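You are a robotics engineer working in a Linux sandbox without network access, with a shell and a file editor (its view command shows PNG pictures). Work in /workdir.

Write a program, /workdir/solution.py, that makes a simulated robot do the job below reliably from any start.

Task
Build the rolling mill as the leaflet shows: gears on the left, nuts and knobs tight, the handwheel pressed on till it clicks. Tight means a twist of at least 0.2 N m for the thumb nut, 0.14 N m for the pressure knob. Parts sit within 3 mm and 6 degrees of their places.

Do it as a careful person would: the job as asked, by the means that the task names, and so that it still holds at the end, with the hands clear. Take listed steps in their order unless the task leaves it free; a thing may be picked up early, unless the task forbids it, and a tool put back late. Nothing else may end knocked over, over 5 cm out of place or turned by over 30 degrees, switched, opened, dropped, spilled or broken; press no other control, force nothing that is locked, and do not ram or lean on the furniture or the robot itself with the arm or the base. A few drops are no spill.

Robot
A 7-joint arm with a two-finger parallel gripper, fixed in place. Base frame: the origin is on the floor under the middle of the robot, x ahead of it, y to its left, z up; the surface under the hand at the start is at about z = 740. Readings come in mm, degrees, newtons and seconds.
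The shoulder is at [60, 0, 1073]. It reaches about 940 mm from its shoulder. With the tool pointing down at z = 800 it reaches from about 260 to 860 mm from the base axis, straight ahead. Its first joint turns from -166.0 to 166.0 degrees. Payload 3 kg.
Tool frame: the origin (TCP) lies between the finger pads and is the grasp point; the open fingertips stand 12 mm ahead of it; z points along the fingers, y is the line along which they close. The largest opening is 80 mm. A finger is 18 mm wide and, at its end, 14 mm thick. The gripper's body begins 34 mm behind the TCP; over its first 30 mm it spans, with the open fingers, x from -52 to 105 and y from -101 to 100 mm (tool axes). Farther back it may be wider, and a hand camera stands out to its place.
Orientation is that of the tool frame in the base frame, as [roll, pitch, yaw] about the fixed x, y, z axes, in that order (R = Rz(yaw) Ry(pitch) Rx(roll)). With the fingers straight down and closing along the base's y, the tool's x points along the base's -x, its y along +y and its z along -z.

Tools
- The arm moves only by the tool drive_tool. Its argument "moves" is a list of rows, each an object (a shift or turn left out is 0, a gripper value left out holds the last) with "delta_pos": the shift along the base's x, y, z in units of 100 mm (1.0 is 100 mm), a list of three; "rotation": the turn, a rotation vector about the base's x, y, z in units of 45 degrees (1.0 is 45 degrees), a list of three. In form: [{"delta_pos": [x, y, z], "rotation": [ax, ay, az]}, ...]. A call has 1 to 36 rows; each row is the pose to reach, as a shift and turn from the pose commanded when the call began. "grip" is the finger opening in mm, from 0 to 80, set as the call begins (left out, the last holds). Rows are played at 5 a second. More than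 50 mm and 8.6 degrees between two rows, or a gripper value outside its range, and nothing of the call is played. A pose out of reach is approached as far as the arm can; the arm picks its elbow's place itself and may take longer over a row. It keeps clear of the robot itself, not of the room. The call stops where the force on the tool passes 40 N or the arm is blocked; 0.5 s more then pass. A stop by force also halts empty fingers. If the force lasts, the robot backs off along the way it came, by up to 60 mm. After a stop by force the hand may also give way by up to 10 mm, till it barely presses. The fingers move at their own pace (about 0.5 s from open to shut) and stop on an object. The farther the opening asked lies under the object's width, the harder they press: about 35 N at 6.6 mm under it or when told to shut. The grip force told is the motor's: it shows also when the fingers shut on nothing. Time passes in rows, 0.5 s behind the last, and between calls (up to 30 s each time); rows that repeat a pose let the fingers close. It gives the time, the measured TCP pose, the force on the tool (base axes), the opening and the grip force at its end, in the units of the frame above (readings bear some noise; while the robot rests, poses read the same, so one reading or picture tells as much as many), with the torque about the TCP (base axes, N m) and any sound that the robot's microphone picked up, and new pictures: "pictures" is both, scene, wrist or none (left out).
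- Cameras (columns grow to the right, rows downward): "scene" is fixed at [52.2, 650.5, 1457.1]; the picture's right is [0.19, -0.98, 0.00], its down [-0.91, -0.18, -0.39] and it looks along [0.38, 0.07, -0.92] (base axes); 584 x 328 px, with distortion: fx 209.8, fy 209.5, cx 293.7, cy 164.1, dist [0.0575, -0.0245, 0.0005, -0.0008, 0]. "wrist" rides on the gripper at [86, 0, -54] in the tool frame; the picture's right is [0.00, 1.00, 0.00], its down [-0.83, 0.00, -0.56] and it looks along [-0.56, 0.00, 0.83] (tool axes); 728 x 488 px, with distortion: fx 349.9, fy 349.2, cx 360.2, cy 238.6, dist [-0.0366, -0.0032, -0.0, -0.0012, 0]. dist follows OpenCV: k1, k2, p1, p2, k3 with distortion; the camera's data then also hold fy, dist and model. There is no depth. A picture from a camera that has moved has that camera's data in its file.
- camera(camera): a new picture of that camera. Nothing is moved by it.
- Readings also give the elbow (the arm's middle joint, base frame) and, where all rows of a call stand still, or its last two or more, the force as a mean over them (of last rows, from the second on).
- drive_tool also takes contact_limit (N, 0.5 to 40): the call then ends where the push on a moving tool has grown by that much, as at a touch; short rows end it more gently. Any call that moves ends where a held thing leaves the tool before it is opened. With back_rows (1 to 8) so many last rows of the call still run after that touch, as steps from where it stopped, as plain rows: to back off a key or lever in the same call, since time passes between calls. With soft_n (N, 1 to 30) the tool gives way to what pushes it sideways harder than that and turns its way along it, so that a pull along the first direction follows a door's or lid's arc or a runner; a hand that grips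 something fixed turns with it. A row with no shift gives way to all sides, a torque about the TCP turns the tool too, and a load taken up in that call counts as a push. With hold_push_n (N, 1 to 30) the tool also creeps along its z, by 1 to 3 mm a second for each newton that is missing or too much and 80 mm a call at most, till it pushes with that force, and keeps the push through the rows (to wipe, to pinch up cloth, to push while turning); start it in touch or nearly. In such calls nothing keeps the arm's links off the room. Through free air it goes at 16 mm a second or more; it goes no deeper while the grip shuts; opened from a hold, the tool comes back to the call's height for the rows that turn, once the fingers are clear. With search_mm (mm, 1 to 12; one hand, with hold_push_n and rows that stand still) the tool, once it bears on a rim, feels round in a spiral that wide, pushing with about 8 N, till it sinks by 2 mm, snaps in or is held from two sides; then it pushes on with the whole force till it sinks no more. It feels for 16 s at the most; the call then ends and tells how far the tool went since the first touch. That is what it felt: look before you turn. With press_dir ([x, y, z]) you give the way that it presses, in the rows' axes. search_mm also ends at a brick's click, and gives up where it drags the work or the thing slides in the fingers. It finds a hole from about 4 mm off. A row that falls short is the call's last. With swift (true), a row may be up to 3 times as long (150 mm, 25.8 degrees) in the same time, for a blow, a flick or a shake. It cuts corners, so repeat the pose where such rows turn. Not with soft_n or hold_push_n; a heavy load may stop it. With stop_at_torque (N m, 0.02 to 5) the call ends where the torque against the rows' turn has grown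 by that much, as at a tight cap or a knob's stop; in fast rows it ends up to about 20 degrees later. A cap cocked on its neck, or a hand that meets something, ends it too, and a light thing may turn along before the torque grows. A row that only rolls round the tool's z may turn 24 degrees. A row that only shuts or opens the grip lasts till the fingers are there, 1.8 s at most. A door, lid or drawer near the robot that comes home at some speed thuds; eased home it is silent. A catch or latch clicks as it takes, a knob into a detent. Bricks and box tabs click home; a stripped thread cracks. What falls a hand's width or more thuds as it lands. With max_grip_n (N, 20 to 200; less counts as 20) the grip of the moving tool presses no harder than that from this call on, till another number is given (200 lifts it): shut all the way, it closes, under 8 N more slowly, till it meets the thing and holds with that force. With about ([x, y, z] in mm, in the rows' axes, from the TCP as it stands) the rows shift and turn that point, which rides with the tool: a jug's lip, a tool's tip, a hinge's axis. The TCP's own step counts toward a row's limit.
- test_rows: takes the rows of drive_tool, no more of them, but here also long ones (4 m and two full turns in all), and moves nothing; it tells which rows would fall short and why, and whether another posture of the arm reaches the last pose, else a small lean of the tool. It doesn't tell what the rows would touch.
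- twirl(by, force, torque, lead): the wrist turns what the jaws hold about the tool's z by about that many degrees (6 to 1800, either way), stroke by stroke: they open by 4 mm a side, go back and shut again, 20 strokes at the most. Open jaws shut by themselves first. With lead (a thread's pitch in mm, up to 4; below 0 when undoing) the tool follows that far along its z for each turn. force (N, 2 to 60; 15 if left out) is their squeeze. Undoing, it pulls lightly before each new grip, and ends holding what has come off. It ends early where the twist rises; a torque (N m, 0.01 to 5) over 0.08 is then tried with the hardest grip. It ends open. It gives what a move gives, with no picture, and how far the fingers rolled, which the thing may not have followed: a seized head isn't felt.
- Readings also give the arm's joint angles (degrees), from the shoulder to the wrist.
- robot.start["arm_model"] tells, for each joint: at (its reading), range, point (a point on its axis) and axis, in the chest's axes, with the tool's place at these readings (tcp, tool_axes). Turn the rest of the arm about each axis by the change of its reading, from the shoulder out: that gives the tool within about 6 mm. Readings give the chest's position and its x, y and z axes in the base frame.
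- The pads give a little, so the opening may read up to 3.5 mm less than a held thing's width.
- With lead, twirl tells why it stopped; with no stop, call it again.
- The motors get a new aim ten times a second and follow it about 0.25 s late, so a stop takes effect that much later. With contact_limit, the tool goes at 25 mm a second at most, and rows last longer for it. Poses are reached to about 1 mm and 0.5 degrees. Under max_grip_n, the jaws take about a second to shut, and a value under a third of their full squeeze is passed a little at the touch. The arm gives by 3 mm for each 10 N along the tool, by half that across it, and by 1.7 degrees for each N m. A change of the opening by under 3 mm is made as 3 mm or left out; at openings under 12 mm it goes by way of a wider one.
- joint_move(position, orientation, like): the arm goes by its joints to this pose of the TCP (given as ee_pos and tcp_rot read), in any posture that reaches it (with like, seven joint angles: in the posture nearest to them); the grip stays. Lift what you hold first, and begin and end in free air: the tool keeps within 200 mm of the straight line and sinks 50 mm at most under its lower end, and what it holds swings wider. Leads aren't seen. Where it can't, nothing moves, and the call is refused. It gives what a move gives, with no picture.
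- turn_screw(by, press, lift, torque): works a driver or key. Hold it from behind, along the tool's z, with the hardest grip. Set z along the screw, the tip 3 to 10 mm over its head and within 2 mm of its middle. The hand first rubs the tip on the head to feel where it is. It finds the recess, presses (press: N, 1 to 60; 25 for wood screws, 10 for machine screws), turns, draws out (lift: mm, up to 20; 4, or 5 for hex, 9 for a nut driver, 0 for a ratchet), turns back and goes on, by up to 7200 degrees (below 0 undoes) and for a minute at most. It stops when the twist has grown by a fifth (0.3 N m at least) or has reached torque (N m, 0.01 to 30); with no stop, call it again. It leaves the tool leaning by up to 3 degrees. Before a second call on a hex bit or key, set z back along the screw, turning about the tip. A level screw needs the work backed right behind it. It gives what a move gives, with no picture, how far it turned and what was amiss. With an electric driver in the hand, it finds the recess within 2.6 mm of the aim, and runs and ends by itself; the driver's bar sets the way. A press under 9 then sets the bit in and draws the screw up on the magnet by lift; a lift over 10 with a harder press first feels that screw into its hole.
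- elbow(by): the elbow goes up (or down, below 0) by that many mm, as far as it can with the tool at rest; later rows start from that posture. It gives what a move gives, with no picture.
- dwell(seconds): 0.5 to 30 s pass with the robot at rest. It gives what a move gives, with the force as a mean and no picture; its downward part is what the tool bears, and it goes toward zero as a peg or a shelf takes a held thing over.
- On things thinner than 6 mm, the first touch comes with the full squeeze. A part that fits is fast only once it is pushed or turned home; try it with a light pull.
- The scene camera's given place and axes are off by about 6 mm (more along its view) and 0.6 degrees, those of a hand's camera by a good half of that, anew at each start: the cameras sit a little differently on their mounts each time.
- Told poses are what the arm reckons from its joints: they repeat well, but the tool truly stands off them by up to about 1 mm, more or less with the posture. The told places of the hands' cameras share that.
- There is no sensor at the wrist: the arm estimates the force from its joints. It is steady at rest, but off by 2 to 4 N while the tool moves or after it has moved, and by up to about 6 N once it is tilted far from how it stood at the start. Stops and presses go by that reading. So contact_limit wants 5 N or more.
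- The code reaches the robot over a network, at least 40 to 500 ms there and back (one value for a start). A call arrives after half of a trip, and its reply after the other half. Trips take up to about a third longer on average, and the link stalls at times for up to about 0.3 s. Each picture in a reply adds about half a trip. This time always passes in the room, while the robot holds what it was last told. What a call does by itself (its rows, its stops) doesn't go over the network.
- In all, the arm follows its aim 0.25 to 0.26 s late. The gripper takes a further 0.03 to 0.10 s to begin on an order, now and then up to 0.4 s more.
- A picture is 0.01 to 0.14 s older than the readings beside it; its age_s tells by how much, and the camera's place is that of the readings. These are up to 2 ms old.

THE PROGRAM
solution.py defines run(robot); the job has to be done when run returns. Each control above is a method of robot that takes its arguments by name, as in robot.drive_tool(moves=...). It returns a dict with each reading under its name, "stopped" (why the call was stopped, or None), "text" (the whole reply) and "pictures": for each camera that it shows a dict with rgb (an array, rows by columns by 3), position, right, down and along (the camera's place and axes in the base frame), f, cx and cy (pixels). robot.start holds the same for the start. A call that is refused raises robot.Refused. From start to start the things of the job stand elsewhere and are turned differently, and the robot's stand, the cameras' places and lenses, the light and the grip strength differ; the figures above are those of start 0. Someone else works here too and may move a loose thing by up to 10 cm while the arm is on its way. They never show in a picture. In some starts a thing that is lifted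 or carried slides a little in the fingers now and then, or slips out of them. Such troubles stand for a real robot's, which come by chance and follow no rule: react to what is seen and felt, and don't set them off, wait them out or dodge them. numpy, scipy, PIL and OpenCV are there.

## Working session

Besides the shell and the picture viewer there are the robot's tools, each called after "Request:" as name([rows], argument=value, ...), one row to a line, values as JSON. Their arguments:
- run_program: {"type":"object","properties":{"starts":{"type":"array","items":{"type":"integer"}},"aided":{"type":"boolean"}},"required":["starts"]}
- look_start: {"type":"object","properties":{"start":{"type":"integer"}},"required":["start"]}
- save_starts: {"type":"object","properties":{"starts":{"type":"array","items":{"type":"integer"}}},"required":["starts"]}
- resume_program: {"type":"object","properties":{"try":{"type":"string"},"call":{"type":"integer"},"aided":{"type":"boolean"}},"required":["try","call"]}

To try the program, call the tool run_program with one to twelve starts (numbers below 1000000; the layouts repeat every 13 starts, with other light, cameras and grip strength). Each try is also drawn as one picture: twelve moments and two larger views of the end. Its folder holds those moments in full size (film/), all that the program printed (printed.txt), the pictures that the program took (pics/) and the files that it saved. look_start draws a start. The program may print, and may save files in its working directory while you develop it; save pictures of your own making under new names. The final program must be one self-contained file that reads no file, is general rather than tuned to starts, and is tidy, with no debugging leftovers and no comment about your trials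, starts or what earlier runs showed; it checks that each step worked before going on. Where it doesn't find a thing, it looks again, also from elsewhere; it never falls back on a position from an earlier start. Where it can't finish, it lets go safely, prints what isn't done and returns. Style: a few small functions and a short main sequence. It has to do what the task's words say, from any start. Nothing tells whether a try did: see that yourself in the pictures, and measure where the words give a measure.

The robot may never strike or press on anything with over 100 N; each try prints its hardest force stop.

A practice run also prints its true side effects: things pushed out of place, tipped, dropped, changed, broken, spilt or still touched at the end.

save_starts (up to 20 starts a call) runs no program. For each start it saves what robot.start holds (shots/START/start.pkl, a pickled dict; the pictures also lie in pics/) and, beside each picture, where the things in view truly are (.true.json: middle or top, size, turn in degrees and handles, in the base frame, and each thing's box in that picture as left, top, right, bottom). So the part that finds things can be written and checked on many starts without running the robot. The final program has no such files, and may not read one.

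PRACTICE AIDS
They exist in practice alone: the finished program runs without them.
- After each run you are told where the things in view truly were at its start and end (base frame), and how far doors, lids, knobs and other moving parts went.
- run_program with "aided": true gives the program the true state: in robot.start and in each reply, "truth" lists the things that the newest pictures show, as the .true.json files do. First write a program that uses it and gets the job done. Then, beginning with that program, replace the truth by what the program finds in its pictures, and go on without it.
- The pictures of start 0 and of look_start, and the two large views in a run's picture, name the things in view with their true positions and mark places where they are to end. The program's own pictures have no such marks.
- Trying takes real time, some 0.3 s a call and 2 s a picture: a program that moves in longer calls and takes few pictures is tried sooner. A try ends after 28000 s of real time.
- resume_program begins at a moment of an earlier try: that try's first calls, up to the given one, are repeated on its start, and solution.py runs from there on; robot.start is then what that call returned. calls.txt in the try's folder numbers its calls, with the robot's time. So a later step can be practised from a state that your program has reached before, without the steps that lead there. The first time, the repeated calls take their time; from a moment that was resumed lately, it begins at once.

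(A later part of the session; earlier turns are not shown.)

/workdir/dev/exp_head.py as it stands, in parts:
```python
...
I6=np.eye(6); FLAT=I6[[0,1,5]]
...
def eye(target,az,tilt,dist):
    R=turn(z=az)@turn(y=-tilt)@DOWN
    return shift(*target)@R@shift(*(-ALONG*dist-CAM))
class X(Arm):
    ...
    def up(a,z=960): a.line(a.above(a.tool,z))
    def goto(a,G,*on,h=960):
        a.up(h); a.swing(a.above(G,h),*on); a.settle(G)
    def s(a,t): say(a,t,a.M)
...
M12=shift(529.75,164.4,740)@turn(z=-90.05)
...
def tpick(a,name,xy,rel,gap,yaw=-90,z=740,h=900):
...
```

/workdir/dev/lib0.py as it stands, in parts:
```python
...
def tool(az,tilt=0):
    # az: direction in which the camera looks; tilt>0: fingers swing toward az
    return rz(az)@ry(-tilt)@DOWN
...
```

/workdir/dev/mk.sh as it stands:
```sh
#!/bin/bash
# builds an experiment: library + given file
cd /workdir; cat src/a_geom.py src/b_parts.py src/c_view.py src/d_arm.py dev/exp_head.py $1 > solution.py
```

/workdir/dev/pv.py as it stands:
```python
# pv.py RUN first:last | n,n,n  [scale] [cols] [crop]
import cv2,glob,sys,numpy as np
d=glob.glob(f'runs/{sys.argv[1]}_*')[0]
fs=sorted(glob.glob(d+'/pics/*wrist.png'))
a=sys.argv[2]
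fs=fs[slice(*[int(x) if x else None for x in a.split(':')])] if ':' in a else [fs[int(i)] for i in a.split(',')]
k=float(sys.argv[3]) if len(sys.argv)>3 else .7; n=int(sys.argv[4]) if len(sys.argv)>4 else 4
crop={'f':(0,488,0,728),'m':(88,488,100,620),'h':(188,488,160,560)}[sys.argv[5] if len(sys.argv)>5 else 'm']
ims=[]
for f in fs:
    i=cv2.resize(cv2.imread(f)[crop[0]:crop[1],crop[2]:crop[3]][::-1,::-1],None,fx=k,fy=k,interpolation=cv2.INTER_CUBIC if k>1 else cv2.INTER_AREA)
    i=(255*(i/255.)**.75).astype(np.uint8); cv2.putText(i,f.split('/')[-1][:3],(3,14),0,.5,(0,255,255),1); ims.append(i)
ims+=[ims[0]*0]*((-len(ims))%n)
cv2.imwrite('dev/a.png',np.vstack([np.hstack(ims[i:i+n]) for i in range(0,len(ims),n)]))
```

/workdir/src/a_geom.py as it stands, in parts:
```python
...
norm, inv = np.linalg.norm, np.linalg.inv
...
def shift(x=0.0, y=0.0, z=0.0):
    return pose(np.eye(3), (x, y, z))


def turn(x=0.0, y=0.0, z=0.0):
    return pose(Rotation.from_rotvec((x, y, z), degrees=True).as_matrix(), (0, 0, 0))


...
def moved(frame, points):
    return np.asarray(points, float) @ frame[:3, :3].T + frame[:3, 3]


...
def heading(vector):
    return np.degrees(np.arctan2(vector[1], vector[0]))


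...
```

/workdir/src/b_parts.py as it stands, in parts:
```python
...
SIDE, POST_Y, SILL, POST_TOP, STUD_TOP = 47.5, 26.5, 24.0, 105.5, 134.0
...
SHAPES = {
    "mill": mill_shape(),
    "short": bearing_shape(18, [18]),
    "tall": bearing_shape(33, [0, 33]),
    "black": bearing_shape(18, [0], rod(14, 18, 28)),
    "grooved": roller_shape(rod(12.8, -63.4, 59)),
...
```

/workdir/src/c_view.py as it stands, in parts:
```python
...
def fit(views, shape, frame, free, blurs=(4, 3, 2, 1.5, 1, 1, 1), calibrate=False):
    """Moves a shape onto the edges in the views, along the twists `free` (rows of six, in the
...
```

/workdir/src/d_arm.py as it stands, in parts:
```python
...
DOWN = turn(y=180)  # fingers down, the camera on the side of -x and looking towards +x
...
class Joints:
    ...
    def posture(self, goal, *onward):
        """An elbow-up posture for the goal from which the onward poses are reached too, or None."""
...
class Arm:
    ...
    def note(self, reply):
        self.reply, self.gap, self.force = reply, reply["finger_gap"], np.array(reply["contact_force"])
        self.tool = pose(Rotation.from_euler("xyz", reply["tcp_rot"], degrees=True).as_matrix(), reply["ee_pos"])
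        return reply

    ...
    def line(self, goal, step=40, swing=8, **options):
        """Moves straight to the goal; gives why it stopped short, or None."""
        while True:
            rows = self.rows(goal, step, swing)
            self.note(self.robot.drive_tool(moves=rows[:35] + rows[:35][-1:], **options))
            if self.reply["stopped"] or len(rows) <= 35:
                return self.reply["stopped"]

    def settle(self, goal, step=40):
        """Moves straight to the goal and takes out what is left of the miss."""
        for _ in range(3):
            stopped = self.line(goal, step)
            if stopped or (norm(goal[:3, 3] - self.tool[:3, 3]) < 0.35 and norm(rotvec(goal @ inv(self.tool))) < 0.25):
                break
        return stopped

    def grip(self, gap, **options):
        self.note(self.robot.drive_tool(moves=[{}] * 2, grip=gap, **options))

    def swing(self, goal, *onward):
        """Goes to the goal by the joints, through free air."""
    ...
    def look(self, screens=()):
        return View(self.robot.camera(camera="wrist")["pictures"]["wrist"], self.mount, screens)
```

Request:
resume_program(try="runs/013_start12", call=273, aided=true)

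```text
start 12: the program ran to its end; ended at 568 s after 184 calls; force stops 0; side effects: mill bridge is still touched; picture: runs/015_start12/film.png
truly, at the start (base frame, mm): short bearing middle [647.0, 270.0, 749.0], turned 158.0 degrees; tall bearing middle [691.0, 187.0, 756.0], turned 56.0 degrees; black bearing middle [559.0, 369.0, 754.0], turned -90.0 degrees; short bearing middle [349.0, -161.0, 749.0], turned 108.0 degrees; tall bearing middle [350.0, -46.0, 756.0], turned -64.0 degrees; black bearing middle [707.0, 99.0, 754.0], turned -64.0 degrees; grooved roller middle [411.0, 376.0, 764.0], turned 1.0 degrees; plain roller middle [485.0, 369.0, 764.0], turned -176.0 degrees; mill bridge middle [609.0, 5.0, 756.0], turned -89.0 degrees; thumb nut middle [387.0, 134.0, 747.0], turned 126.0 degrees; pressure knob middle [520.0, -234.0, 752.0], turned -102.0 degrees; thumb nut middle [328.0, 163.0, 747.0], turned 57.0 degrees; pressure knob middle [714.0, -129.0, 752.0], turned 69.0 degrees; red handwheel middle [453.0, -39.0, 758.0], turned -89.0 degrees; screw holder middle [570.0, -140.0, 748.0], turned -90.0 degrees
truly, at the end (base frame, mm): black bearing middle [530.0, 118.0, 832.0], turned -90.0 degrees; short bearing middle [530.0, 117.0, 775.0], turned 90.0 degrees; tall bearing middle [530.0, 118.0, 800.0], turned -90.0 degrees; grooved roller middle [530.0, 171.0, 783.0], turned 0.0 degrees; plain roller middle [530.0, 160.0, 817.0], turned 180.0 degrees; mill bridge middle [529.0, 164.0, 862.0], turned -90.0 degrees; thumb nut middle [557.0, 118.0, 865.0], turned 112.0 degrees; pressure knob middle [520.0, -234.0, 752.0], turned -102.0 degrees; thumb nut middle [328.0, 163.0, 747.0], turned 57.0 degrees;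 pressure knob middle [714.0, -129.0, 752.0], turned 69.0 degrees; red handwheel middle [453.0, -39.0, 758.0], turned -89.0 degrees; screw holder middle [570.0, -140.0, 748.0], turned -90.0 degrees; leaflet middle [849.0, 188.0, 873.0], turned -91.0 degrees; roller rest middle [449.0, 373.0, 746.0], turned -86.0 degrees
start [ 47.1  26.3 138.8] [ 0.2 -0.9  3.6] 24.9 tq (np.float64(-0.031), np.float64(0.006)) q7 -76.8  
['stopped', 'text', 'time_s', 'ee_pos', 'tcp_rot', 'contact_force', 'torque', 'finger_gap', 'finger_force', 'joint angles', 'elbow', 'chest position', 'chest axes', 'stops so far', 'taken', 'truth', 'pictures', 'arm_model']
first [ 47.2  26.2 138.6] [-0.2 -0.9  1.7] 24.6 tq (np.float64(-0.064), np.float64(0.013)) q7 -47.8  
    [557.0, 118.0, 873.0] 103.0 0
turn [ 47.4  26.5 137.1] [-0.5  0.7  0.1] 24.6 tq (np.float64(-0.034), np.float64(0.005)) q7 85.4  
    [557.0, 118.0, 872.0] -154.0 0
turn [ 47.1  26.4 136. ] [-0.5  0.1  2.2] 25.2 tq (np.float64(-0.039), np.float64(0.012)) q7 89.7  
    [557.0, 118.0, 871.0] -55.0 0
turn [ 46.7  26.2 135. ] [-0.7  2.3  0.4] 24.9 tq (np.float64(-0.026), np.float64(0.007)) q7 89.3  
    [557.0, 118.0, 870.0] 52.0 0
turn [ 46.9  26.2 134. ] [ 1.4 -0.9  2.5] 25.2 tq (np.float64(0.044), np.float64(0.01)) q7 90.0  
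    [557.0, 118.0, 869.0] 149.0 0
turn [ 47.3  26.5 132.5] [1.1 1.4 1.8] 25.2 tq (np.float64(-0.04), np.float64(0.009)) q7 89.3  
    [557.0, 118.0, 868.0] -109.0 0
turn [ 47.2  26.3 131.6] [ 1.1 -0.8  0.9] 24.9 tq (np.float64(0.051), np.float64(0.012)) q7 91.2  
    [557.0, 118.0, 868.0] -10.0 0
turn [ 47.2  26.1 130.8] [1.7 0.5 2.6] 24.9 tq (np.float64(-0.056), np.float64(0.005)) q7 89.8  
    [557.0, 118.0, 867.0] 85.0 0
turn [ 46.8  26.1 130.7] [ 2.  -0.7  4.9] 25.2 tq (np.float64(-0.021), np.float64(0.009)) q7 90.2  
    [557.0, 118.0, 866.0] -175.0 0
turn [ 47.8  26.4 130.1] [ 0.8 -0.8  2.8] 24.9 tq (np.float64(-0.139), np.float64(0.027)) q7 -76.6 stopped in row 5: the torque grew by the 
    [557.0, 118.0, 865.0] 103.0 0
tight [ 47.5  26.4 130.1] [ 0.3 -0.3  1.7] 24.6 tq (np.float64(0.048), np.float64(0.044)) q7 -73.8  
    [557.0, 118.0, 865.0] 103.0 0
tight [ 47.7  26.3 130. ] [-0.7 -2.6  2.7] 24.6 tq (np.float64(0.126), np.float64(0.075)) q7 -71.3  
    [557.0, 118.0, 865.0] 103.0 0
tight [ 47.6  26.3 130. ] [-0.4 -2.2  1.9] 24.9 tq (np.float64(0.361), np.float64(0.044)) q7 -68.7  
    [557.0, 118.0, 865.0] 102.0 0
open [ 47.5  26.2 130.4] [-1.1 -1.8  2.3] 33.9 tq (np.float64(0.029), np.float64(0.006)) q7 -67.7  
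    [557.0, 118.0, 865.0] 112.0 0
```

```bash
cd /workdir; awk 'NR>=395 && NR<=425' runs/015_start12/calls.txt | tr '\n' ';'
```

```text
395 504.7 s dwell;396 505.8 s dwell;397 506.8 s dwell;398 507.9 s dwell;399 508.9 s dwell;400 510.0 s dwell;401 511.0 s dwell;402 512.1 s dwell;403 513.3 s drive_tool;404 516.6 s drive_tool;405 516.7 s camera;406 517.7 s drive_tool;407 518.9 s drive_tool;408 520.4 s drive_tool;409 521.5 s dwell;410 522.5 s dwell;411 523.6 s dwell;412 524.6 s dwell;413 525.7 s dwell;414 526.8 s dwell;415 527.9 s dwell;416 529.0 s dwell;417 529.0 s camera;418 530.2 s drive_tool;419 531.3 s dwell;420 532.3 s dwell;421 533.4 s dwell;422 534.5 s dwell;423 535.5 s dwell;424 536.6 s dwell;425 537.6 s dwell;
```

```bash
cd /workdir; cat > dev/e2.py <<'EOF'
def roll(a,deg,step=24,wait=0,down=0,**o):
    n=int(np.ceil(abs(deg)/step)); ax=a.tool[:3,2]
    rows=[{}]*wait+[{'rotation':(ax*deg*(i+1)/n/45).tolist()} for i in range(n)]
    a.note(a.robot.drive_tool(moves=rows+rows[-1:]*2,**o))
def st(a,tag,n=2):
    T=inv(a.M)@a.tool
    t=[a.reply['torque'][2]]+[a.robot.dwell(seconds=.5)['torque'][2] for i in range(n)]
    y=[x['yaw'] for x in a.robot.camera(camera='wrist')['truth'] if x['name']=='thumb nut' and x['centre'][2]>800]
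    print(tag,T[:3,3].round(1),a.force,a.gap,'tq',t,'q7',a.reply['joint angles'][6],'yaw',y,(a.reply['stopped'] or '')[:40],a.reply.get('heard',''))
def run(robot):
    a=X(robot,M12); M=a.M; st(a,'start')
    a.line(shift(z=1.5)@a.tool); a.grip(0); st(a,'shut')
    roll(a,50); st(a,'50')
    for i in range(14):
        roll(a,5,step=5); st(a,'t')
        if a.reply['torque'][2]>.45: break
    a.grip(34); st(a,'open'); a.grip(0); st(a,'shut')
    for i in range(6):
        roll(a,3,step=5); st(a,'t')
        if a.reply['torque'][2]>.45: break
    a.grip(34); st(a,'open'); a.grip(0); st(a,'shut')
    for i in range(10):
        roll(a,-3,step=5); st(a,'u')
    a.grip(34); st(a,'open')
EOF
bash dev/mk.sh dev/e2.py
```

```text
(no output)
```

Request:
resume_program(try="runs/015_start12", call=405, aided=true)

```text
start 12: the program ran to its end; ended at 646 s after 152 calls; force stops 0; side effects: mill bridge is still touched; picture: runs/016_start12/film.png
truly, at the start (base frame, mm): short bearing middle [647.0, 270.0, 749.0], turned 158.0 degrees; tall bearing middle [691.0, 187.0, 756.0], turned 56.0 degrees; black bearing middle [559.0, 369.0, 754.0], turned -90.0 degrees; short bearing middle [349.0, -161.0, 749.0], turned 108.0 degrees; tall bearing middle [350.0, -46.0, 756.0], turned -64.0 degrees; black bearing middle [707.0, 99.0, 754.0], turned -64.0 degrees; grooved roller middle [411.0, 376.0, 764.0], turned 1.0 degrees; plain roller middle [485.0, 369.0, 764.0], turned -176.0 degrees; mill bridge middle [609.0, 5.0, 756.0], turned -89.0 degrees; thumb nut middle [387.0, 134.0, 747.0], turned 126.0 degrees; pressure knob middle [520.0, -234.0, 752.0], turned -102.0 degrees; thumb nut middle [328.0, 163.0, 747.0], turned 57.0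 degrees; pressure knob middle [714.0, -129.0, 752.0], turned 69.0 degrees; red handwheel middle [453.0, -39.0, 758.0], turned -89.0 degrees; screw holder middle [570.0, -140.0, 748.0], turned -90.0 degrees
truly, at the end (base frame, mm): black bearing middle [530.0, 118.0, 832.0], turned -90.0 degrees; short bearing middle [530.0, 117.0, 775.0], turned 90.0 degrees; tall bearing middle [530.0, 118.0, 800.0], turned -90.0 degrees; grooved roller middle [530.0, 171.0, 783.0], turned 0.0 degrees; plain roller middle [530.0, 160.0, 817.0], turned 180.0 degrees; mill bridge middle [529.0, 164.0, 862.0], turned -90.0 degrees; thumb nut middle [557.0, 118.0, 866.0], turned 142.0 degrees; pressure knob middle [520.0, -234.0, 752.0], turned -102.0 degrees; thumb nut middle [328.0, 163.0, 747.0], turned 57.0 degrees; pressure knob middle [714.0, -129.0, 752.0], turned 69.0 degrees; red handwheel middle [453.0, -39.0, 758.0], turned -89.0 degrees; screw holder middle [570.0, -140.0, 748.0], turned -90.0 degrees; leaflet middle [849.0, 188.0, 873.0], turned -91.0 degrees; roller rest middle [449.0, 373.0, 746.0], turned -86.0 degrees
 ] 25.2 tq [0.06, 0.05, -0.02] q7 -71.7 yaw [113.0]  
t [ 47.   26.2 130.9] [-1.1 -1.8  2.1] 25.5 tq [0.06, 0.1, -0.03] q7 -66.7 yaw [113.0]  
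t [ 46.9  26.2 130.9] [ 0.3 -2.   3.1] 25.2 tq [0.06, -0.05, -0.09] q7 -62.0 yaw [113.0]  
t [ 47.   26.1 130.9] [-0.6 -1.4  1.9] 24.9 tq [-0.13, -0.17, -0.16] q7 -56.8 yaw [114.0]  
t [ 46.8  26.2 130.9] [-0.5 -1.3  2.3] 24.9 tq [0.26, 0.08, 0.21] q7 -52.5 yaw [113.0]  
t [ 46.7  26.5 131.1] [ 1.3 -1.2  2.2] 24.9 tq [0.19, 0.19, 0.09] q7 -48.2 yaw [113.0]  
t [ 46.8  26.5 131.1] [ 0.9 -1.7  2.2] 25.2 tq [0.11, 0.14, 0.04] q7 -42.8 yaw [112.0]  
open [ 46.8  26.5 131.1] [ 0.5 -1.1  1.8] 34.2 tq [0.04, 0.04, 0.04] q7 -42.2 yaw [112.0]  
shut [ 46.8  26.5 131.1] [ 0.3 -1.2  2.5] 25.2 tq [0.16, 0.03, 0.16] q7 -42.3 yaw [112.0]  
t [ 46.7  26.5 131. ] [ 2.  -1.7  3.3] 25.5 tq [0.3, 0.24, 0.2] q7 -39.9 yaw [112.0]  
t [ 46.8  26.5 131.1] [ 0.4 -1.5  3.1] 25.5 tq [0.01, 0.02, 0.07] q7 -37.0 yaw [112.0]  
t [ 46.5  26.7 131.1] [ 1.  -0.6  3.3] 25.2 tq [0.15, 0.13, 0.02] q7 -33.8 yaw [112.0]  
t [ 46.9  26.3 131.1] [ 0.7 -1.7  3.9] 25.2 tq [-0.08, -0.21, -0.21] q7 -30.6 yaw [112.0]  
t [ 46.9  26.4 131.1] [ 1.1 -1.7  2.7] 24.9 tq [-0.22, -0.15, -0.15] q7 -28.2 yaw [112.0]  
t [ 46.9  26.3 131.1] [ 1.4 -2.   2.1] 24.9 tq [0.11, -0.08, -0.09] q7 -25.6 yaw [112.0]  
open [ 46.6  26.2 131.1] [ 0.2 -1.9  2.4] 33.9 tq [0.0, -0.01, -0.01] q7 -24.4 yaw [113.0]  
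shut [ 46.8  26.4 131.1] [ 1.4 -2.7  2. ] 24.9 tq [0.01, 0.05, 0.05] q7 -24.6 yaw [113.0]  
u [ 46.9  26.3 131.1] [ 0.6 -2.5  1.4] 24.9 tq [-0.31, -0.18, -0.2] q7 -27.5 yaw [114.0]  
u [ 46.9  26.3 131.1] [ 0.5 -2.9  1.3] 24.9 tq [-0.17, -0.11, -0.09] q7 -30.4 yaw [117.0]  
u [ 47.   26.3 131.1] [ 0.6 -2.   1.1] 24.9 tq [-0.05, 0.0, -0.1] q7 -33.7 yaw [120.0]  
u [ 47.   26.3 131.1] [ 0.5 -1.5  1.5] 24.9 tq [0.06, 0.08, 0.02] q7 -36.6 yaw [123.0]  
u [ 47.   26.3 131. ] [ 1.5 -1.1  0.5] 24.9 tq [-0.09, -0.09, -0.07] q7 -39.3 yaw [126.0]  
u [ 47.   26.3 131. ] [ 1.  -2.1  0. ] 24.9 tq [-0.04, -0.05, -0.03] q7 -42.5 yaw [130.0]  
u [ 46.9  26.4 131. ] [ 0.8 -2.3  1.7] 24.9 tq [-0.05, -0.01, 0.01] q7 -45.0 yaw [133.0]  
u [ 46.9  26.4 131. ] [-0.2 -2.5  1.2] 24.9 tq [-0.07, -0.07, -0.08] q7 -48.1 yaw [136.0]  
u [ 46.9  26.4 131.1] [-0.2 -2.1  1.3] 24.9 tq [0.04, 0.05, 0.01] q7 -51.1 yaw [139.0]  
u [ 47.   26.4 131.1] [-1.3 -1.8  1. ] 24.9 tq [0.06, 0.06, 0.05] q7 -54.1 yaw [142.0]  
open [ 46.9  26.3 131.1] [-1.1 -1.5  1.1] 33.9 tq [0.05, 0.05, 0.05] q7 -53.7 yaw [142.0]
```

```bash
cd /workdir; cut -c1-200 runs/016_start12/printed.txt | head -12
```

```text
start [ 47.7  26.7 130.4] [-0.7 -2.5  4.4] 34.2 tq [0.0, 0.0, 0.0] q7 -158.3 yaw [-175.0]  
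shut [ 46.8  26.6 131.2] [-0.2  1.5  2. ] 24.9 tq [-0.08, -0.09, -0.1] q7 -158.0 yaw [-175.0]  
50 [ 47.1  26.5 130.9] [ 0.5 -0.2  1.8] 24.6 tq [0.06, 0.03, 0.07] q7 -109.9 yaw [140.0]  
t [ 47.1  26.5 130.9] [ 1.  -0.2  2.4] 24.6 tq [0.03, -0.03, -0.04] q7 -105.4 yaw [135.0]  
t [ 47.2  26.4 130.9] [ 1.6 -0.6  1.8] 24.6 tq [-0.03, -0.06, -0.07] q7 -100.9 yaw [131.0]  
t [ 47.2  26.4 130.9] [-1.1 -2.5  3.1] 24.9 tq [-0.02, -0.06, -0.01] q7 -95.8 yaw [127.0]  
t [ 47.1  26.3 130.8] [ 1.2 -0.5  2.2] 24.9 tq [0.12, 0.02, 0.0] q7 -90.7 yaw [122.0]  
t [ 47.1  26.3 130.8] [-1.1 -0.9  1.8] 24.9 tq [0.1, 0.04, -0.04] q7 -86.4 yaw [118.0]  
t [ 47.   26.3 130.8] [-1.9 -0.6  2.7] 24.9 tq [0.27, 0.1, 0.1] q7 -81.6 yaw [115.0]  
t [ 47.1  26.2 130.9] [ 0.3 -0.7  1.4] 25.2 tq [0.27, 0.23, 0.23] q7 -76.5 yaw [114.0]  
t [ 47.1  26.2 131. ] [-0.3 -1.8  1. ] 25.2 tq [0.06, 0.05, -0.02] q7 -71.7 yaw [113.0]  
t [ 47.   26.2 130.9] [-1.1 -1.8  2.1] 25.5 tq [0.06, 0.1, -0.03] q7 -66.7 yaw [113.0]  
```

```bash
cd /workdir; cat > dev/e2.py <<'EOF'
def roll(a,deg,step=24,wait=0,tail=2,**o):
    n=int(np.ceil(abs(deg)/step)); ax=a.tool[:3,2]
    rows=[{}]*wait+[{'rotation':(ax*deg*(i+1)/n/45).tolist()} for i in range(n)]
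    a.note(a.robot.drive_tool(moves=rows+rows[-1:]*tail,**o))
def st(a,tag,n=1):
    T=inv(a.M)@a.tool
    t=[a.reply['torque'][2]]+[a.robot.dwell(seconds=.5)['torque'][2] for i in range(n)]
    y=[x['yaw'] for x in a.robot.camera(camera='wrist')['truth'] if x['name']=='thumb nut' and x['centre'][2]>800]
    print(tag,T[2,3].round(1),a.force[2],a.gap,'tq',t,'q7',a.reply['joint angles'][6],'yaw',y,(a.reply['stopped'] or '')[:22],a.reply.get('heard',''))
def run(robot):
    a=X(robot,M12); M=a.M; st(a,'start')
    a.line(shift(z=3.5)@a.tool); a.grip(0); st(a,'shut')
    roll(a,40); st(a,'40')
    for step,T in ((2,.2),(2,.25),(2,.3),(2,.4),(2,.5),(2,.7),(8,.4),(8,.5),(8,.7),(8,1.),(24,.7),(24,1.),(24,1.5)):
        roll(a,48,step=step,stop_at_torque=T); st(a,f's{step} T{T}')
        a.grip(34); roll(a,-150-a.reply['joint angles'][6]); st(a,'   open',0); a.grip(0)
    a.grip(34)
EOF
bash dev/mk.sh dev/e2.py
```

```text
(no output)
```

Request:
resume_program(try="runs/015_start12", call=405, aided=true)

```text
start 12: the program ran to its end; ended at 624 s after 101 calls; force stops 0; side effects: none; picture: runs/017_start12/film.png
truly, at the start (base frame, mm): short bearing middle [647.0, 270.0, 749.0], turned 158.0 degrees; tall bearing middle [691.0, 187.0, 756.0], turned 56.0 degrees; black bearing middle [559.0, 369.0, 754.0], turned -90.0 degrees; short bearing middle [349.0, -161.0, 749.0], turned 108.0 degrees; tall bearing middle [350.0, -46.0, 756.0], turned -64.0 degrees; black bearing middle [707.0, 99.0, 754.0], turned -64.0 degrees; grooved roller middle [411.0, 376.0, 764.0], turned 1.0 degrees; plain roller middle [485.0, 369.0, 764.0], turned -176.0 degrees; mill bridge middle [609.0, 5.0, 756.0], turned -89.0 degrees; thumb nut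 middle [387.0, 134.0, 747.0], turned 126.0 degrees; pressure knob middle [520.0, -234.0, 752.0], turned -102.0 degrees; thumb nut middle [328.0, 163.0, 747.0], turned 57.0 degrees; pressure knob middle [714.0, -129.0, 752.0], turned 69.0 degrees; red handwheel middle [453.0, -39.0, 758.0], turned -89.0 degrees; screw holder middle [570.0, -140.0, 748.0], turned -90.0 degrees
truly, at the end (base frame, mm): short bearing middle [530.0, 213.0, 775.0], turned 90.0 degrees; tall bearing middle [530.0, 212.0, 800.0], turned 90.0 degrees; black bearing middle [530.0, 118.0, 832.0], turned -90.0 degrees; short bearing middle [530.0, 117.0, 775.0], turned 90.0 degrees; tall bearing middle [530.0, 118.0, 800.0], turned -90.0 degrees; black bearing middle [530.0, 212.0, 832.0], turned -90.0 degrees; grooved roller middle [530.0, 171.0, 783.0], turned 0.0 degrees; plain roller middle [530.0, 160.0, 817.0], turned 180.0 degrees; mill bridge middle [529.0, 164.0, 862.0], turned -90.0 degrees; thumb nut middle [557.0, 118.0, 865.0], turned 111.0 degrees; pressure knob middle [520.0, -234.0, 752.0], turned -102.0 degrees; thumb nut middle [328.0, 163.0, 747.0], turned 57.0 degrees; pressure knob middle [714.0, -129.0, 752.0], turned 69.0 degrees; red handwheel middle [453.0, -39.0, 758.0], turned -89.0 degrees; screw holder middle [570.0, -140.0, 748.0], turned -90.0 degrees; leaflet middle [849.0, 188.0, 873.0], turned -91.0 degrees
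start 130.4 4.4 34.2 tq [0.0, 0.0] q7 -158.3 yaw [-175.0]  
shut 133.3 1.5 24.9 tq [0.06, 0.04] q7 -158.0 yaw [-175.0]  
40 133.1 0.6 24.6 tq [0.07, 0.03] q7 -119.7 yaw [148.0]  
s2 T0.2 133.1 2.4 24.6 tq [-0.12, -0.09] q7 -94.6 yaw [126.0] stopped in row 15: the 
   open 133.3 2.4 34.7 tq [-0.02] q7 -147.7 yaw [126.0]  
s2 T0.25 133.2 2.1 24.6 tq [0.0, 0.06] q7 -140.5 yaw [117.0] stopped in row 6: the  
   open 133.2 2.0 34.7 tq [0.02] q7 -149.2 yaw [117.0]  
s2 T0.3 133.2 1.7 24.6 tq [-0.23, -0.18] q7 -142.5 yaw [117.0] stopped in row 5: the  
   open 133.2 2.6 34.7 tq [-0.11] q7 -149.8 yaw [117.0]  
s2 T0.4 133.2 1.4 24.6 tq [-0.13, 0.05] q7 -143.0 yaw [117.0] stopped in row 5: the  
   open 133.3 0.7 34.7 tq [-0.09] q7 -150.1 yaw [117.0]  
s2 T0.5 133.3 1.3 24.6 tq [-0.06, 0.09] q7 -142.4 yaw [117.0] stopped in row 5: the  
   open 133.3 1.3 34.7 tq [-0.07] q7 -149.7 yaw [117.0]  
s2 T0.7 133.2 1.4 24.9 tq [0.11, 0.04] q7 -104.0 yaw [112.0]  
   open 133.3 1.5 33.9 tq [-0.01] q7 -148.6 yaw [112.0]  
s8 T0.4 133.4 2.4 24.6 tq [-0.01, 0.06] q7 -106.5 yaw [112.0] stopped in row 7: the  
   open 133.4 1.2 34.7 tq [-0.06] q7 -148.3 yaw [112.0]  
s8 T0.5 133.3 0.6 24.9 tq [0.11, 0.09] q7 -102.6 yaw [112.0]  
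   open 133.2 0.5 33.9 tq [-0.13] q7 -147.8 yaw [112.0]  
s8 T0.7 133.3 3.4 24.9 tq [0.13, 0.08] q7 -101.8 yaw [112.0]  
   open 133.5 1.5 33.9 tq [0.01] q7 -148.2 yaw [112.0]  
s8 T1.0 133.6 2.7 24.9 tq [0.24, 0.18] q7 -102.8 yaw [111.0]  
   open 133.7 2.3 33.9 tq [-0.01] q7 -148.6 yaw [111.0]  
s24 T0.7 133.9 1.6 24.9 tq [0.05, 0.02] q7 -103.2 yaw [111.0]  
   open 133.6 1.8 33.9 tq [0.01] q7 -148.7 yaw [111.0]  
s24 T1.0 133.5 0.9 24.9 tq [0.19, 0.14] q7 -102.5 yaw [111.0]  
   open 133.8 -0.1 33.9 tq [-0.06] q7 -148.1 yaw [111.0]  
s24 T1.5 133.8 0.8 24.9 tq [0.05, -0.02] q7 -102.4 yaw [111.0]  
   open 133.4 1.5 33.9 tq [-0.11] q7 -148.3 yaw [111.0]
```

```bash
cd /workdir; tail -2 runs/013_start12/calls.txt; cat >> dev/exp_head.py <<'EOF'
def roll(a,deg,step=24,wait=0,tail=2,**o):
    n=int(np.ceil(abs(deg)/step)); ax=a.tool[:3,2]
    rows=[{}]*wait+[{'rotation':(ax*deg*(i+1)/n/45).tolist()} for i in range(n)]
    a.note(a.robot.drive_tool(moves=rows+rows[-1:]*tail,**o))
def tr(a,name,zmin=0):
    return [(x['centre'],x['yaw'],x['tilt']) for x in a.robot.camera(camera='wrist')['truth'] if x['name']==name and x['centre'][2]>zmin]
EOF
cat > dev/e3.py <<'EOF'
def run(robot):
    a=X(robot,M12); M=a.M; K=SHAPES['knob']
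    P=shift(539,-219,757)@turn(z=38)@turn(y=72)
    vs=[]
    for az in (-40,40):
        a.goto(eye((525,-230,750),az,-20,170)); vs.append(a.look())
    print(tr(a,'pressure knob'))
    P,q=fit(vs,K,P,I6[:5],blurs=(8,6,4,3,2,1.5,1,1)); print(P,q)
    az=heading(P[:3,2]); c=moved(P,(0,0,-6.3))
    G=shift(*c)@turn(z=az)@turn(y=30)@DOWN; print('tip clearance',moved(G,[(-9,0,12),(9,0,12)]))
    a.goto(G@shift(z=-50),G); a.grip(50); a.settle(G,15); a.grip(0); a.s('grip'); rel=inv(a.tool)@P
    a.line(shift(z=60)@a.tool,step=10); a.s('lift'); v=a.look()
    P2,q=fit([v],K,a.tool@rel,I6[:5]); print(rel,inv(a.tool)@P2,q)
    P2,q=fit([v],K,a.tool@rel,np.array([[1,0,0,0,0,0],[0,0,1,0,0,0],[0,0,0,0,1,0]])); rel=inv(a.tool)@P2; print(rel,q)
    for spin in (0,-45,45,-90,90,135,180,-135):
        H=M@shift(SIDE,0,175)@turn(z=spin+90)@inv(rel)
        p=a.joints.posture(H,shift(z=-20)@H); print(spin,None if p is None else p.round())
    H=M@shift(SIDE,0,175)@turn(z=90)@inv(rel)
    a.goto(H,H,h=940); a.s('over'); a.look()
    a.line(shift(z=-25)@H,step=2,contact_limit=6); a.s('touch'); print((inv(M)@a.tool@rel)[:3,3],tr(a,'pressure knob',800))
    a.grip(45); a.s('open'); print(tr(a,'pressure knob',800)); a.line(a.tool@shift(z=-40),step=10); print(tr(a,'pressure knob',800))
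    G=M@shift(SIDE,0,163)@turn(z=180)@DOWN
    a.goto(shift(z=30)@G); print(tr(a,'pressure knob',800))
EOF
bash dev/mk.sh dev/e3.py
```

```text
318 782.8 s drive_tool
319 782.8 s camera
```

Request:
resume_program(try="runs/013_start12", call=319, aided=true)

```text
start 12: the program crashed; ended at 629 s after 24 calls; force stops 1, the hardest at 40 N; side effects: mill screw is still touched; picture: runs/018_start12/film.png
truly, at the start (base frame, mm): short bearing middle [647.0, 270.0, 749.0], turned 158.0 degrees; tall bearing middle [691.0, 187.0, 756.0], turned 56.0 degrees; black bearing middle [559.0, 369.0, 754.0], turned -90.0 degrees; short bearing middle [349.0, -161.0, 749.0], turned 108.0 degrees; tall bearing middle [350.0, -46.0, 756.0], turned -64.0 degrees; black bearing middle [707.0, 99.0, 754.0], turned -64.0 degrees; grooved roller middle [411.0, 376.0, 764.0], turned 1.0 degrees; plain roller middle [485.0, 369.0, 764.0], turned -176.0 degrees; mill bridge middle [609.0, 5.0, 756.0], turned -89.0 degrees; thumb nut middle [387.0, 134.0, 747.0], turned 126.0 degrees; pressure knob middle [520.0, -234.0, 752.0], turned -102.0 degrees; thumb nut middle [328.0, 163.0, 747.0], turned 57.0 degrees; pressure knob middle [714.0, -129.0, 752.0], turned 69.0 degrees; red handwheel middle [453.0, -39.0, 758.0], turned -89.0 degrees; screw holder middle [570.0, -140.0, 748.0], turned -90.0 degrees
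truly, at the end (base frame, mm): black bearing middle [530.0, 118.0, 832.0], turned -90.0 degrees; short bearing middle [530.0, 117.0, 775.0], turned 90.0 degrees; tall bearing middle [530.0, 118.0, 800.0], turned -90.0 degrees; plain roller middle [530.0, 160.0, 817.0], turned 180.0 degrees; mill bridge middle [530.0, 166.0, 862.0], turned -89.0 degrees; thumb nut middle [557.0, 118.0, 865.0], turned 116.0 degrees; pressure knob middle [520.0, -234.0, 938.0], turned -102.0 degrees; thumb nut middle [379.0, 160.0, 747.0], turned 43.0 degrees; pressure knob middle [714.0, -129.0, 752.0], turned 69.0 degrees; red handwheel middle [453.0, -39.0, 758.0], turned -89.0 degrees; screw holder middle [570.0, -140.0, 748.0], turned -90.0 degrees
[([520.0, -234.0, 752.0], -102.0, 72), ([714.0, -129.0, 752.0], 69.0, 72)]
[[   0.22   -0.61    0.76  538.54]
 [   0.17    0.79    0.58 -218.92]
 [  -0.96    0.      0.27  754.73]
 [   0.      0.      0.      1.  ]] 0.502514372213574
tip clearance [[ 535.15 -221.5   738.11]
 [ 522.76 -230.95  747.11]]
grip [386.6   5.5  14.8] F [-0.1 -1.9  2.3] gap 32.5
lift [386.8   4.6  74.7] F [-2.4 -2.   0. ] gap 32.5
[[-0.72  0.   -0.7  -4.27]
 [ 0.    1.   -0.    0.4 ]
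 [ 0.7  -0.   -0.72 -2.38]
 [ 0.    0.    0.    1.  ]] [[-0.77  0.01 -0.64 -2.6 ]
 [ 0.    1.    0.01  0.29]
 [ 0.64  0.   -0.77 -4.93]
 [ 0.    0.    0.    1.  ]] 0.36896222748830726
[[-0.77  0.   -0.64 -2.64]
 [ 0.    1.   -0.    0.39]
 [ 0.64 -0.   -0.77 -4.96]
 [ 0.    0.    0.    1.  ]] 0.3529039680954248
0 [  60.    9.  -50.  138. -142.    3. -206.]
-45 None
45 [  16.    3.    0.  145.  102.   18. -126.]
-90 [ 98.  46. -75. 130.  10.  54. 105.]
90 [   4.    7.    0.  139.   58.   48. -131.]
135 [   4.   17.    0.  121.   30.   72. -148.]
180 [  11.   24.    0.  109.    7.   86. -172.]
-135 [  -3.   25.   25.  111.  -24.   85. -191.]
Traceback (most recent call last):
  File "solution.py", line 458, in run
    a.goto(H,H,h=940); a.s('over'); a.look()
    ~~~~~~^^^^^^^^^^^
  File "solution.py", line 402, in goto
    a.up(h); a.swing(a.above(G,h),*on); a.settle(G)
             ~~~~~~~^^^^^^^^^^^^^^^^^^
  File "solution.py", line 376, in swing
    raise Trouble("a pose is out of reach")
<run_path>.Trouble: a pose is out of reach
```

```bash
cd /workdir; python dev/pv.py 018 1:12 .8 4 m
```

```text
(no output)
```

View /workdir/dev/a.png

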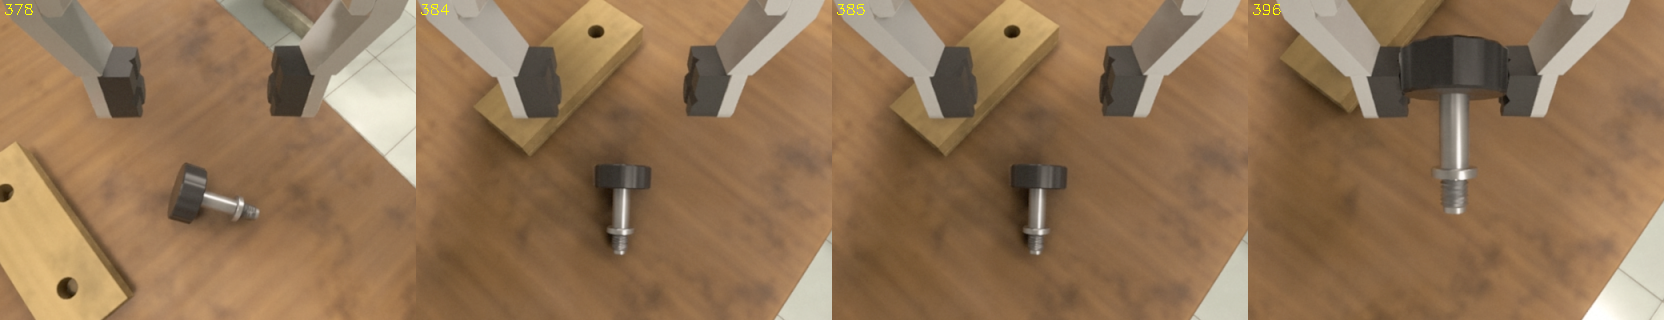

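```bash
cd /workdir; cat > dev/e3.py <<'EOF'
def inframe(P,free):
    R=P[:3,:3]; return np.c_[free[:,:3]@R,free[:,3:]@R]
def run(robot):
    a=X(robot,M12); M=a.M; K=SHAPES['knob']
    P=shift(539,-219,759.4)@turn(z=38)@turn(y=72)
    vs=[]
    for az in (-40,):
        a.goto(eye((525,-230,750),az,-10,170)); vs.append(a.look())
    P,q=fit(vs,K,P,inframe(P,FLAT),blurs=(8,6,4,3,2,1.5,1,1)); print(P,q)
    az=heading(P[:3,2]); c=moved(P,(0,0,-6.3))
    G=shift(*c)@turn(z=az)@turn(y=30)@DOWN; print('tip clearance',moved(G,[(-9,0,12),(9,0,12)]))
    a.goto(G@shift(z=-50),G); a.grip(50); a.settle(G,15); a.grip(0); a.s('grip'); rel=inv(a.tool)@P
    a.line(shift(z=60)@a.tool,step=10); a.s('lift'); v=a.look()
    P2,q=fit([v],K,a.tool@rel,I6[:5]); print(rel,inv(a.tool)@P2,q)
    P2,q=fit([v],K,a.tool@rel,np.array([[1,0,0,0,0,0],[0,0,1,0,0,0],[0,0,0,0,1,0]])); rel=inv(a.tool)@P2; print(rel,q)
    H=M@shift(SIDE,0,175)@turn(z=90+150)@inv(rel)
    a.goto(H,H,h=940); a.s('over'); a.look()
    a.line(shift(z=-25)@H,step=2,contact_limit=6); a.s('touch'); print((inv(M)@a.tool@rel)[:3,3],tr(a,'pressure knob',800))
    a.grip(45); a.s('open'); print(tr(a,'pressure knob',800)); a.line(a.tool@shift(z=-40),step=10); print(tr(a,'pressure knob',800))
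    G=M@shift(SIDE,0,163)@turn(z=180)@DOWN
    a.goto(shift(z=30)@G); print(tr(a,'pressure knob',800))
EOF
bash dev/mk.sh dev/e3.py
```

```text
(no output)
```

Request:
resume_program(try="runs/013_start12", call=319, aided=true)

```text
start 12: the program ran to its end; ended at 642 s after 35 calls; force stops 0; side effects: none; picture: runs/019_start12/film.png
truly, at the start (base frame, mm): short bearing middle [647.0, 270.0, 749.0], turned 158.0 degrees; tall bearing middle [691.0, 187.0, 756.0], turned 56.0 degrees; black bearing middle [559.0, 369.0, 754.0], turned -90.0 degrees; short bearing middle [349.0, -161.0, 749.0], turned 108.0 degrees; tall bearing middle [350.0, -46.0, 756.0], turned -64.0 degrees; black bearing middle [707.0, 99.0, 754.0], turned -64.0 degrees; grooved roller middle [411.0, 376.0, 764.0], turned 1.0 degrees; plain roller middle [485.0, 369.0, 764.0], turned -176.0 degrees; mill bridge middle [609.0, 5.0, 756.0], turned -89.0 degrees; thumb nut middle [387.0, 134.0, 747.0], turned 126.0 degrees; pressure knob middle [520.0, -234.0, 752.0], turned -102.0 degrees; thumb nut middle [328.0, 163.0, 747.0], turned 57.0 degrees; pressure knob middle [714.0, -129.0, 752.0], turned 69.0 degrees; red handwheel middle [453.0, -39.0, 758.0], turned -89.0 degrees; screw holder middle [570.0, -140.0, 748.0], turned -90.0 degrees
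truly, at the end (base frame, mm): black bearing middle [530.0, 118.0, 832.0], turned -90.0 degrees; short bearing middle [530.0, 117.0, 775.0], turned 90.0 degrees; tall bearing middle [530.0, 118.0, 800.0], turned -90.0 degrees; plain roller middle [530.0, 160.0, 817.0], turned 180.0 degrees; mill bridge middle [530.0, 165.0, 862.0], turned -89.0 degrees; thumb nut middle [557.0, 118.0, 865.0], turned 116.0 degrees; pressure knob middle [531.0, 118.0, 880.0], turned -18.0 degrees; thumb nut middle [379.0, 160.0, 747.0], turned 43.0 degrees; pressure knob middle [714.0, -129.0, 752.0], turned 69.0 degrees; red handwheel middle [453.0, -39.0, 758.0], turned -89.0 degrees; screw holder middle [570.0, -140.0, 748.0], turned -90.0 degrees; roller rest middle [449.0, 373.0, 746.0], turned -86.0 degrees; leaflet middle [849.0, 188.0, 873.0], turned -91.0 degrees
[[   0.25   -0.6     0.76  538.12]
 [   0.19    0.8     0.57 -218.22]
 [  -0.95    0.      0.31  759.4 ]
 [   0.      0.      0.      1.  ]] 0.5311292599841719
tip clearance [[ 534.77 -220.76  742.56]
 [ 522.35 -230.18  751.56]]
grip [386.1   3.7  17.5] F [-1.7 -1.4  1.3] gap 32.2
lift [386.7   3.4  76.7] F [-1.8 -1.4  1. ] gap 32.2
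[[-0.75  0.   -0.67 -4.32]
 [-0.    1.    0.   -0.24]
 [ 0.67  0.   -0.75 -4.71]
 [ 0.    0.    0.    1.  ]] [[-0.74  0.02 -0.67 -2.92]
 [-0.    1.    0.03  0.2 ]
 [ 0.67  0.02 -0.74 -5.09]
 [ 0.    0.    0.    1.  ]] 0.5813872648936089
[[-0.74  0.   -0.67 -3.09]
 [-0.    1.    0.   -0.24]
 [ 0.67  0.   -0.74 -5.02]
 [ 0.    0.    0.    1.  ]] 0.4637467917294829
over [ 47.9  -0.8 168.8] F [ 0.6 -1.6  2. ] gap 32.2
touch [ 46.1   0.6 159.9] F [2.9 1.1 2.8] gap 32.5 stopped in row 7: the force on the tool changed by as much as was asked; the commanded pose now lies on the row's line, as far along as the tool got
[ 46.41   1.68 165.7 ] [([531.0, 118.0, 880.0], -18.0, 0)]
open [ 47.8  -1.1 160. ] F [ 1.6 -1.6  1.7] gap 45.4
[([531.0, 118.0, 880.0], -18.0, 0)]
[([531.0, 118.0, 880.0], -18.0, 0)]
[([531.0, 118.0, 880.0], -18.0, 0)]
```

```bash
cd /workdir; python dev/pv.py 019 1:12 .8 4 m
```

```text
(no output)
```

View /workdir/dev/a.png

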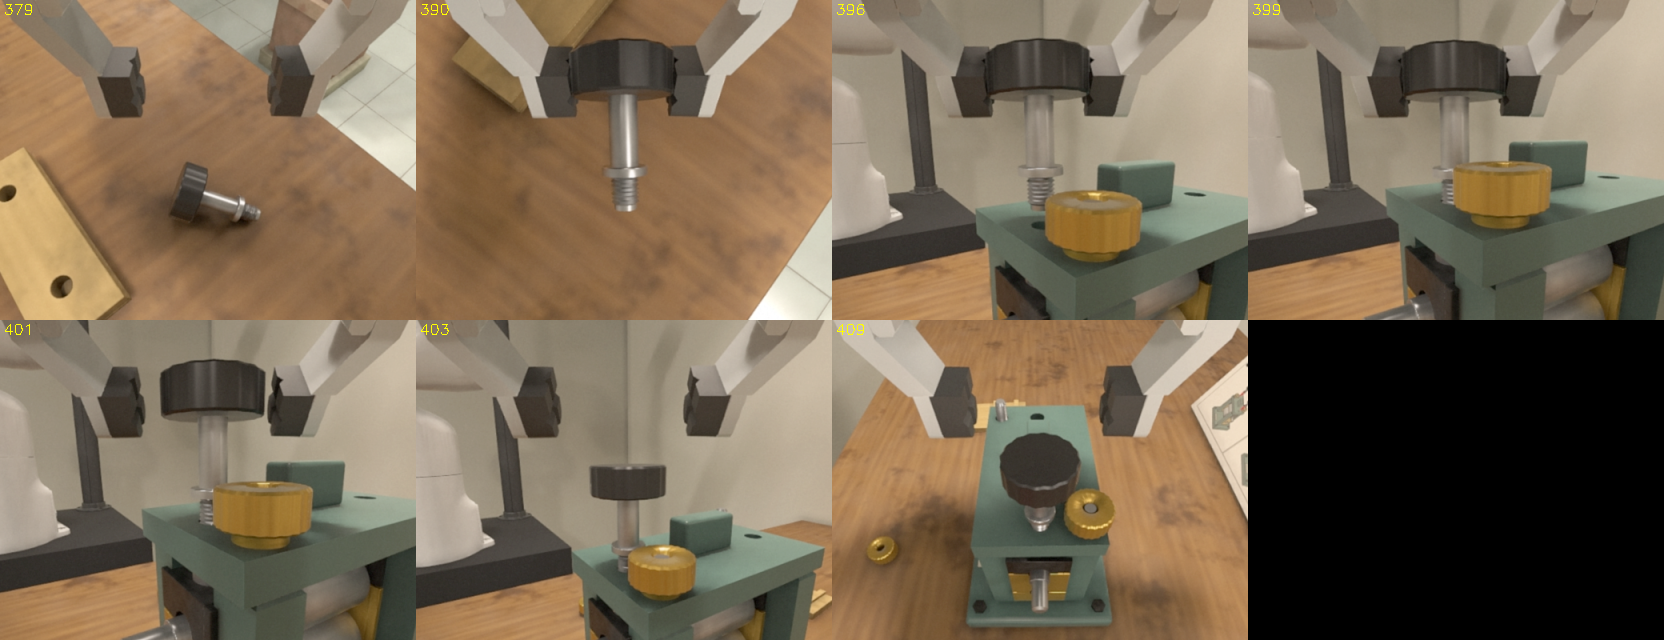

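```bash
cd /workdir; tail -1 runs/019_start12/calls.txt; cat > dev/e4.py <<'EOF'
import time
def run(robot):
    a=X(robot,M12); M=a.M
    G=M@shift(SIDE,0,165)@turn(z=180)@DOWN
    a.grip(42); a.settle(G,15); tot=0
    for i in range(14):
        roll(a,-170-a.reply['joint angles'][6]); a.line(shift(z=-.9)@a.tool); a.grip(0); q=a.reply['joint angles'][6]
        roll(a,260,step=16,stop_at_torque=.3); tot+=a.reply['joint angles'][6]-q; s=a.reply['stopped']; a.s(f'turn {tot:.0f}'); a.grip(42); print(tr(a,'pressure knob',800))
        if s: break
    for T in (.3,.35,.4,.5):
        roll(a,-150-a.reply['joint angles'][6]); a.grip(0); q=a.reply['joint angles'][6]
        roll(a,45,step=3,stop_at_torque=T); print(T,round(a.reply['joint angles'][6]-q),a.reply['stopped'],a.reply.get('heard')); a.grip(42); print(tr(a,'pressure knob',800))
    a.up()
    rel=shift(z=27)@turn(z=180)@DOWN
    tpick(a,'red handwheel',(453,-39),rel,45,h=960); v=a.look(); W=SHAPES['wheel']
    P,q=fit([v],W,a.tool@inv(rel),I6[:5]); print(inv(a.tool)@P,q)
    H=M@shift(100,0,77)@turn(y=90)@rel
    print(H, a.joints.posture(H,H@shift(z=35)))
    a.up(); a.swing(shift(z=120)@H@shift(z=-20),H,H@shift(z=35)); a.look(); a.settle(H,20); a.s('before'); print(a.reply['joint angles']); a.look()
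    a.line(H@shift(z=30),step=2,contact_limit=7); a.s('touch'); a.look(); print(tr(a,'red handwheel'))
    for i in range(12):
        a.line(a.tool@shift(z=2),step=2); a.s('push')
        if abs(a.force).max()>30 or a.reply['stopped'] or 'click' in a.reply['text']: break
    print(tr(a,'red handwheel'),tr(a,'plain roller'))
    a.grip(45); a.line(a.tool@shift(z=-40),step=10); a.look(); a.up(); a.look()
EOF
bash dev/mk.sh dev/e4.py
```

```text
354 642.1 s camera
```

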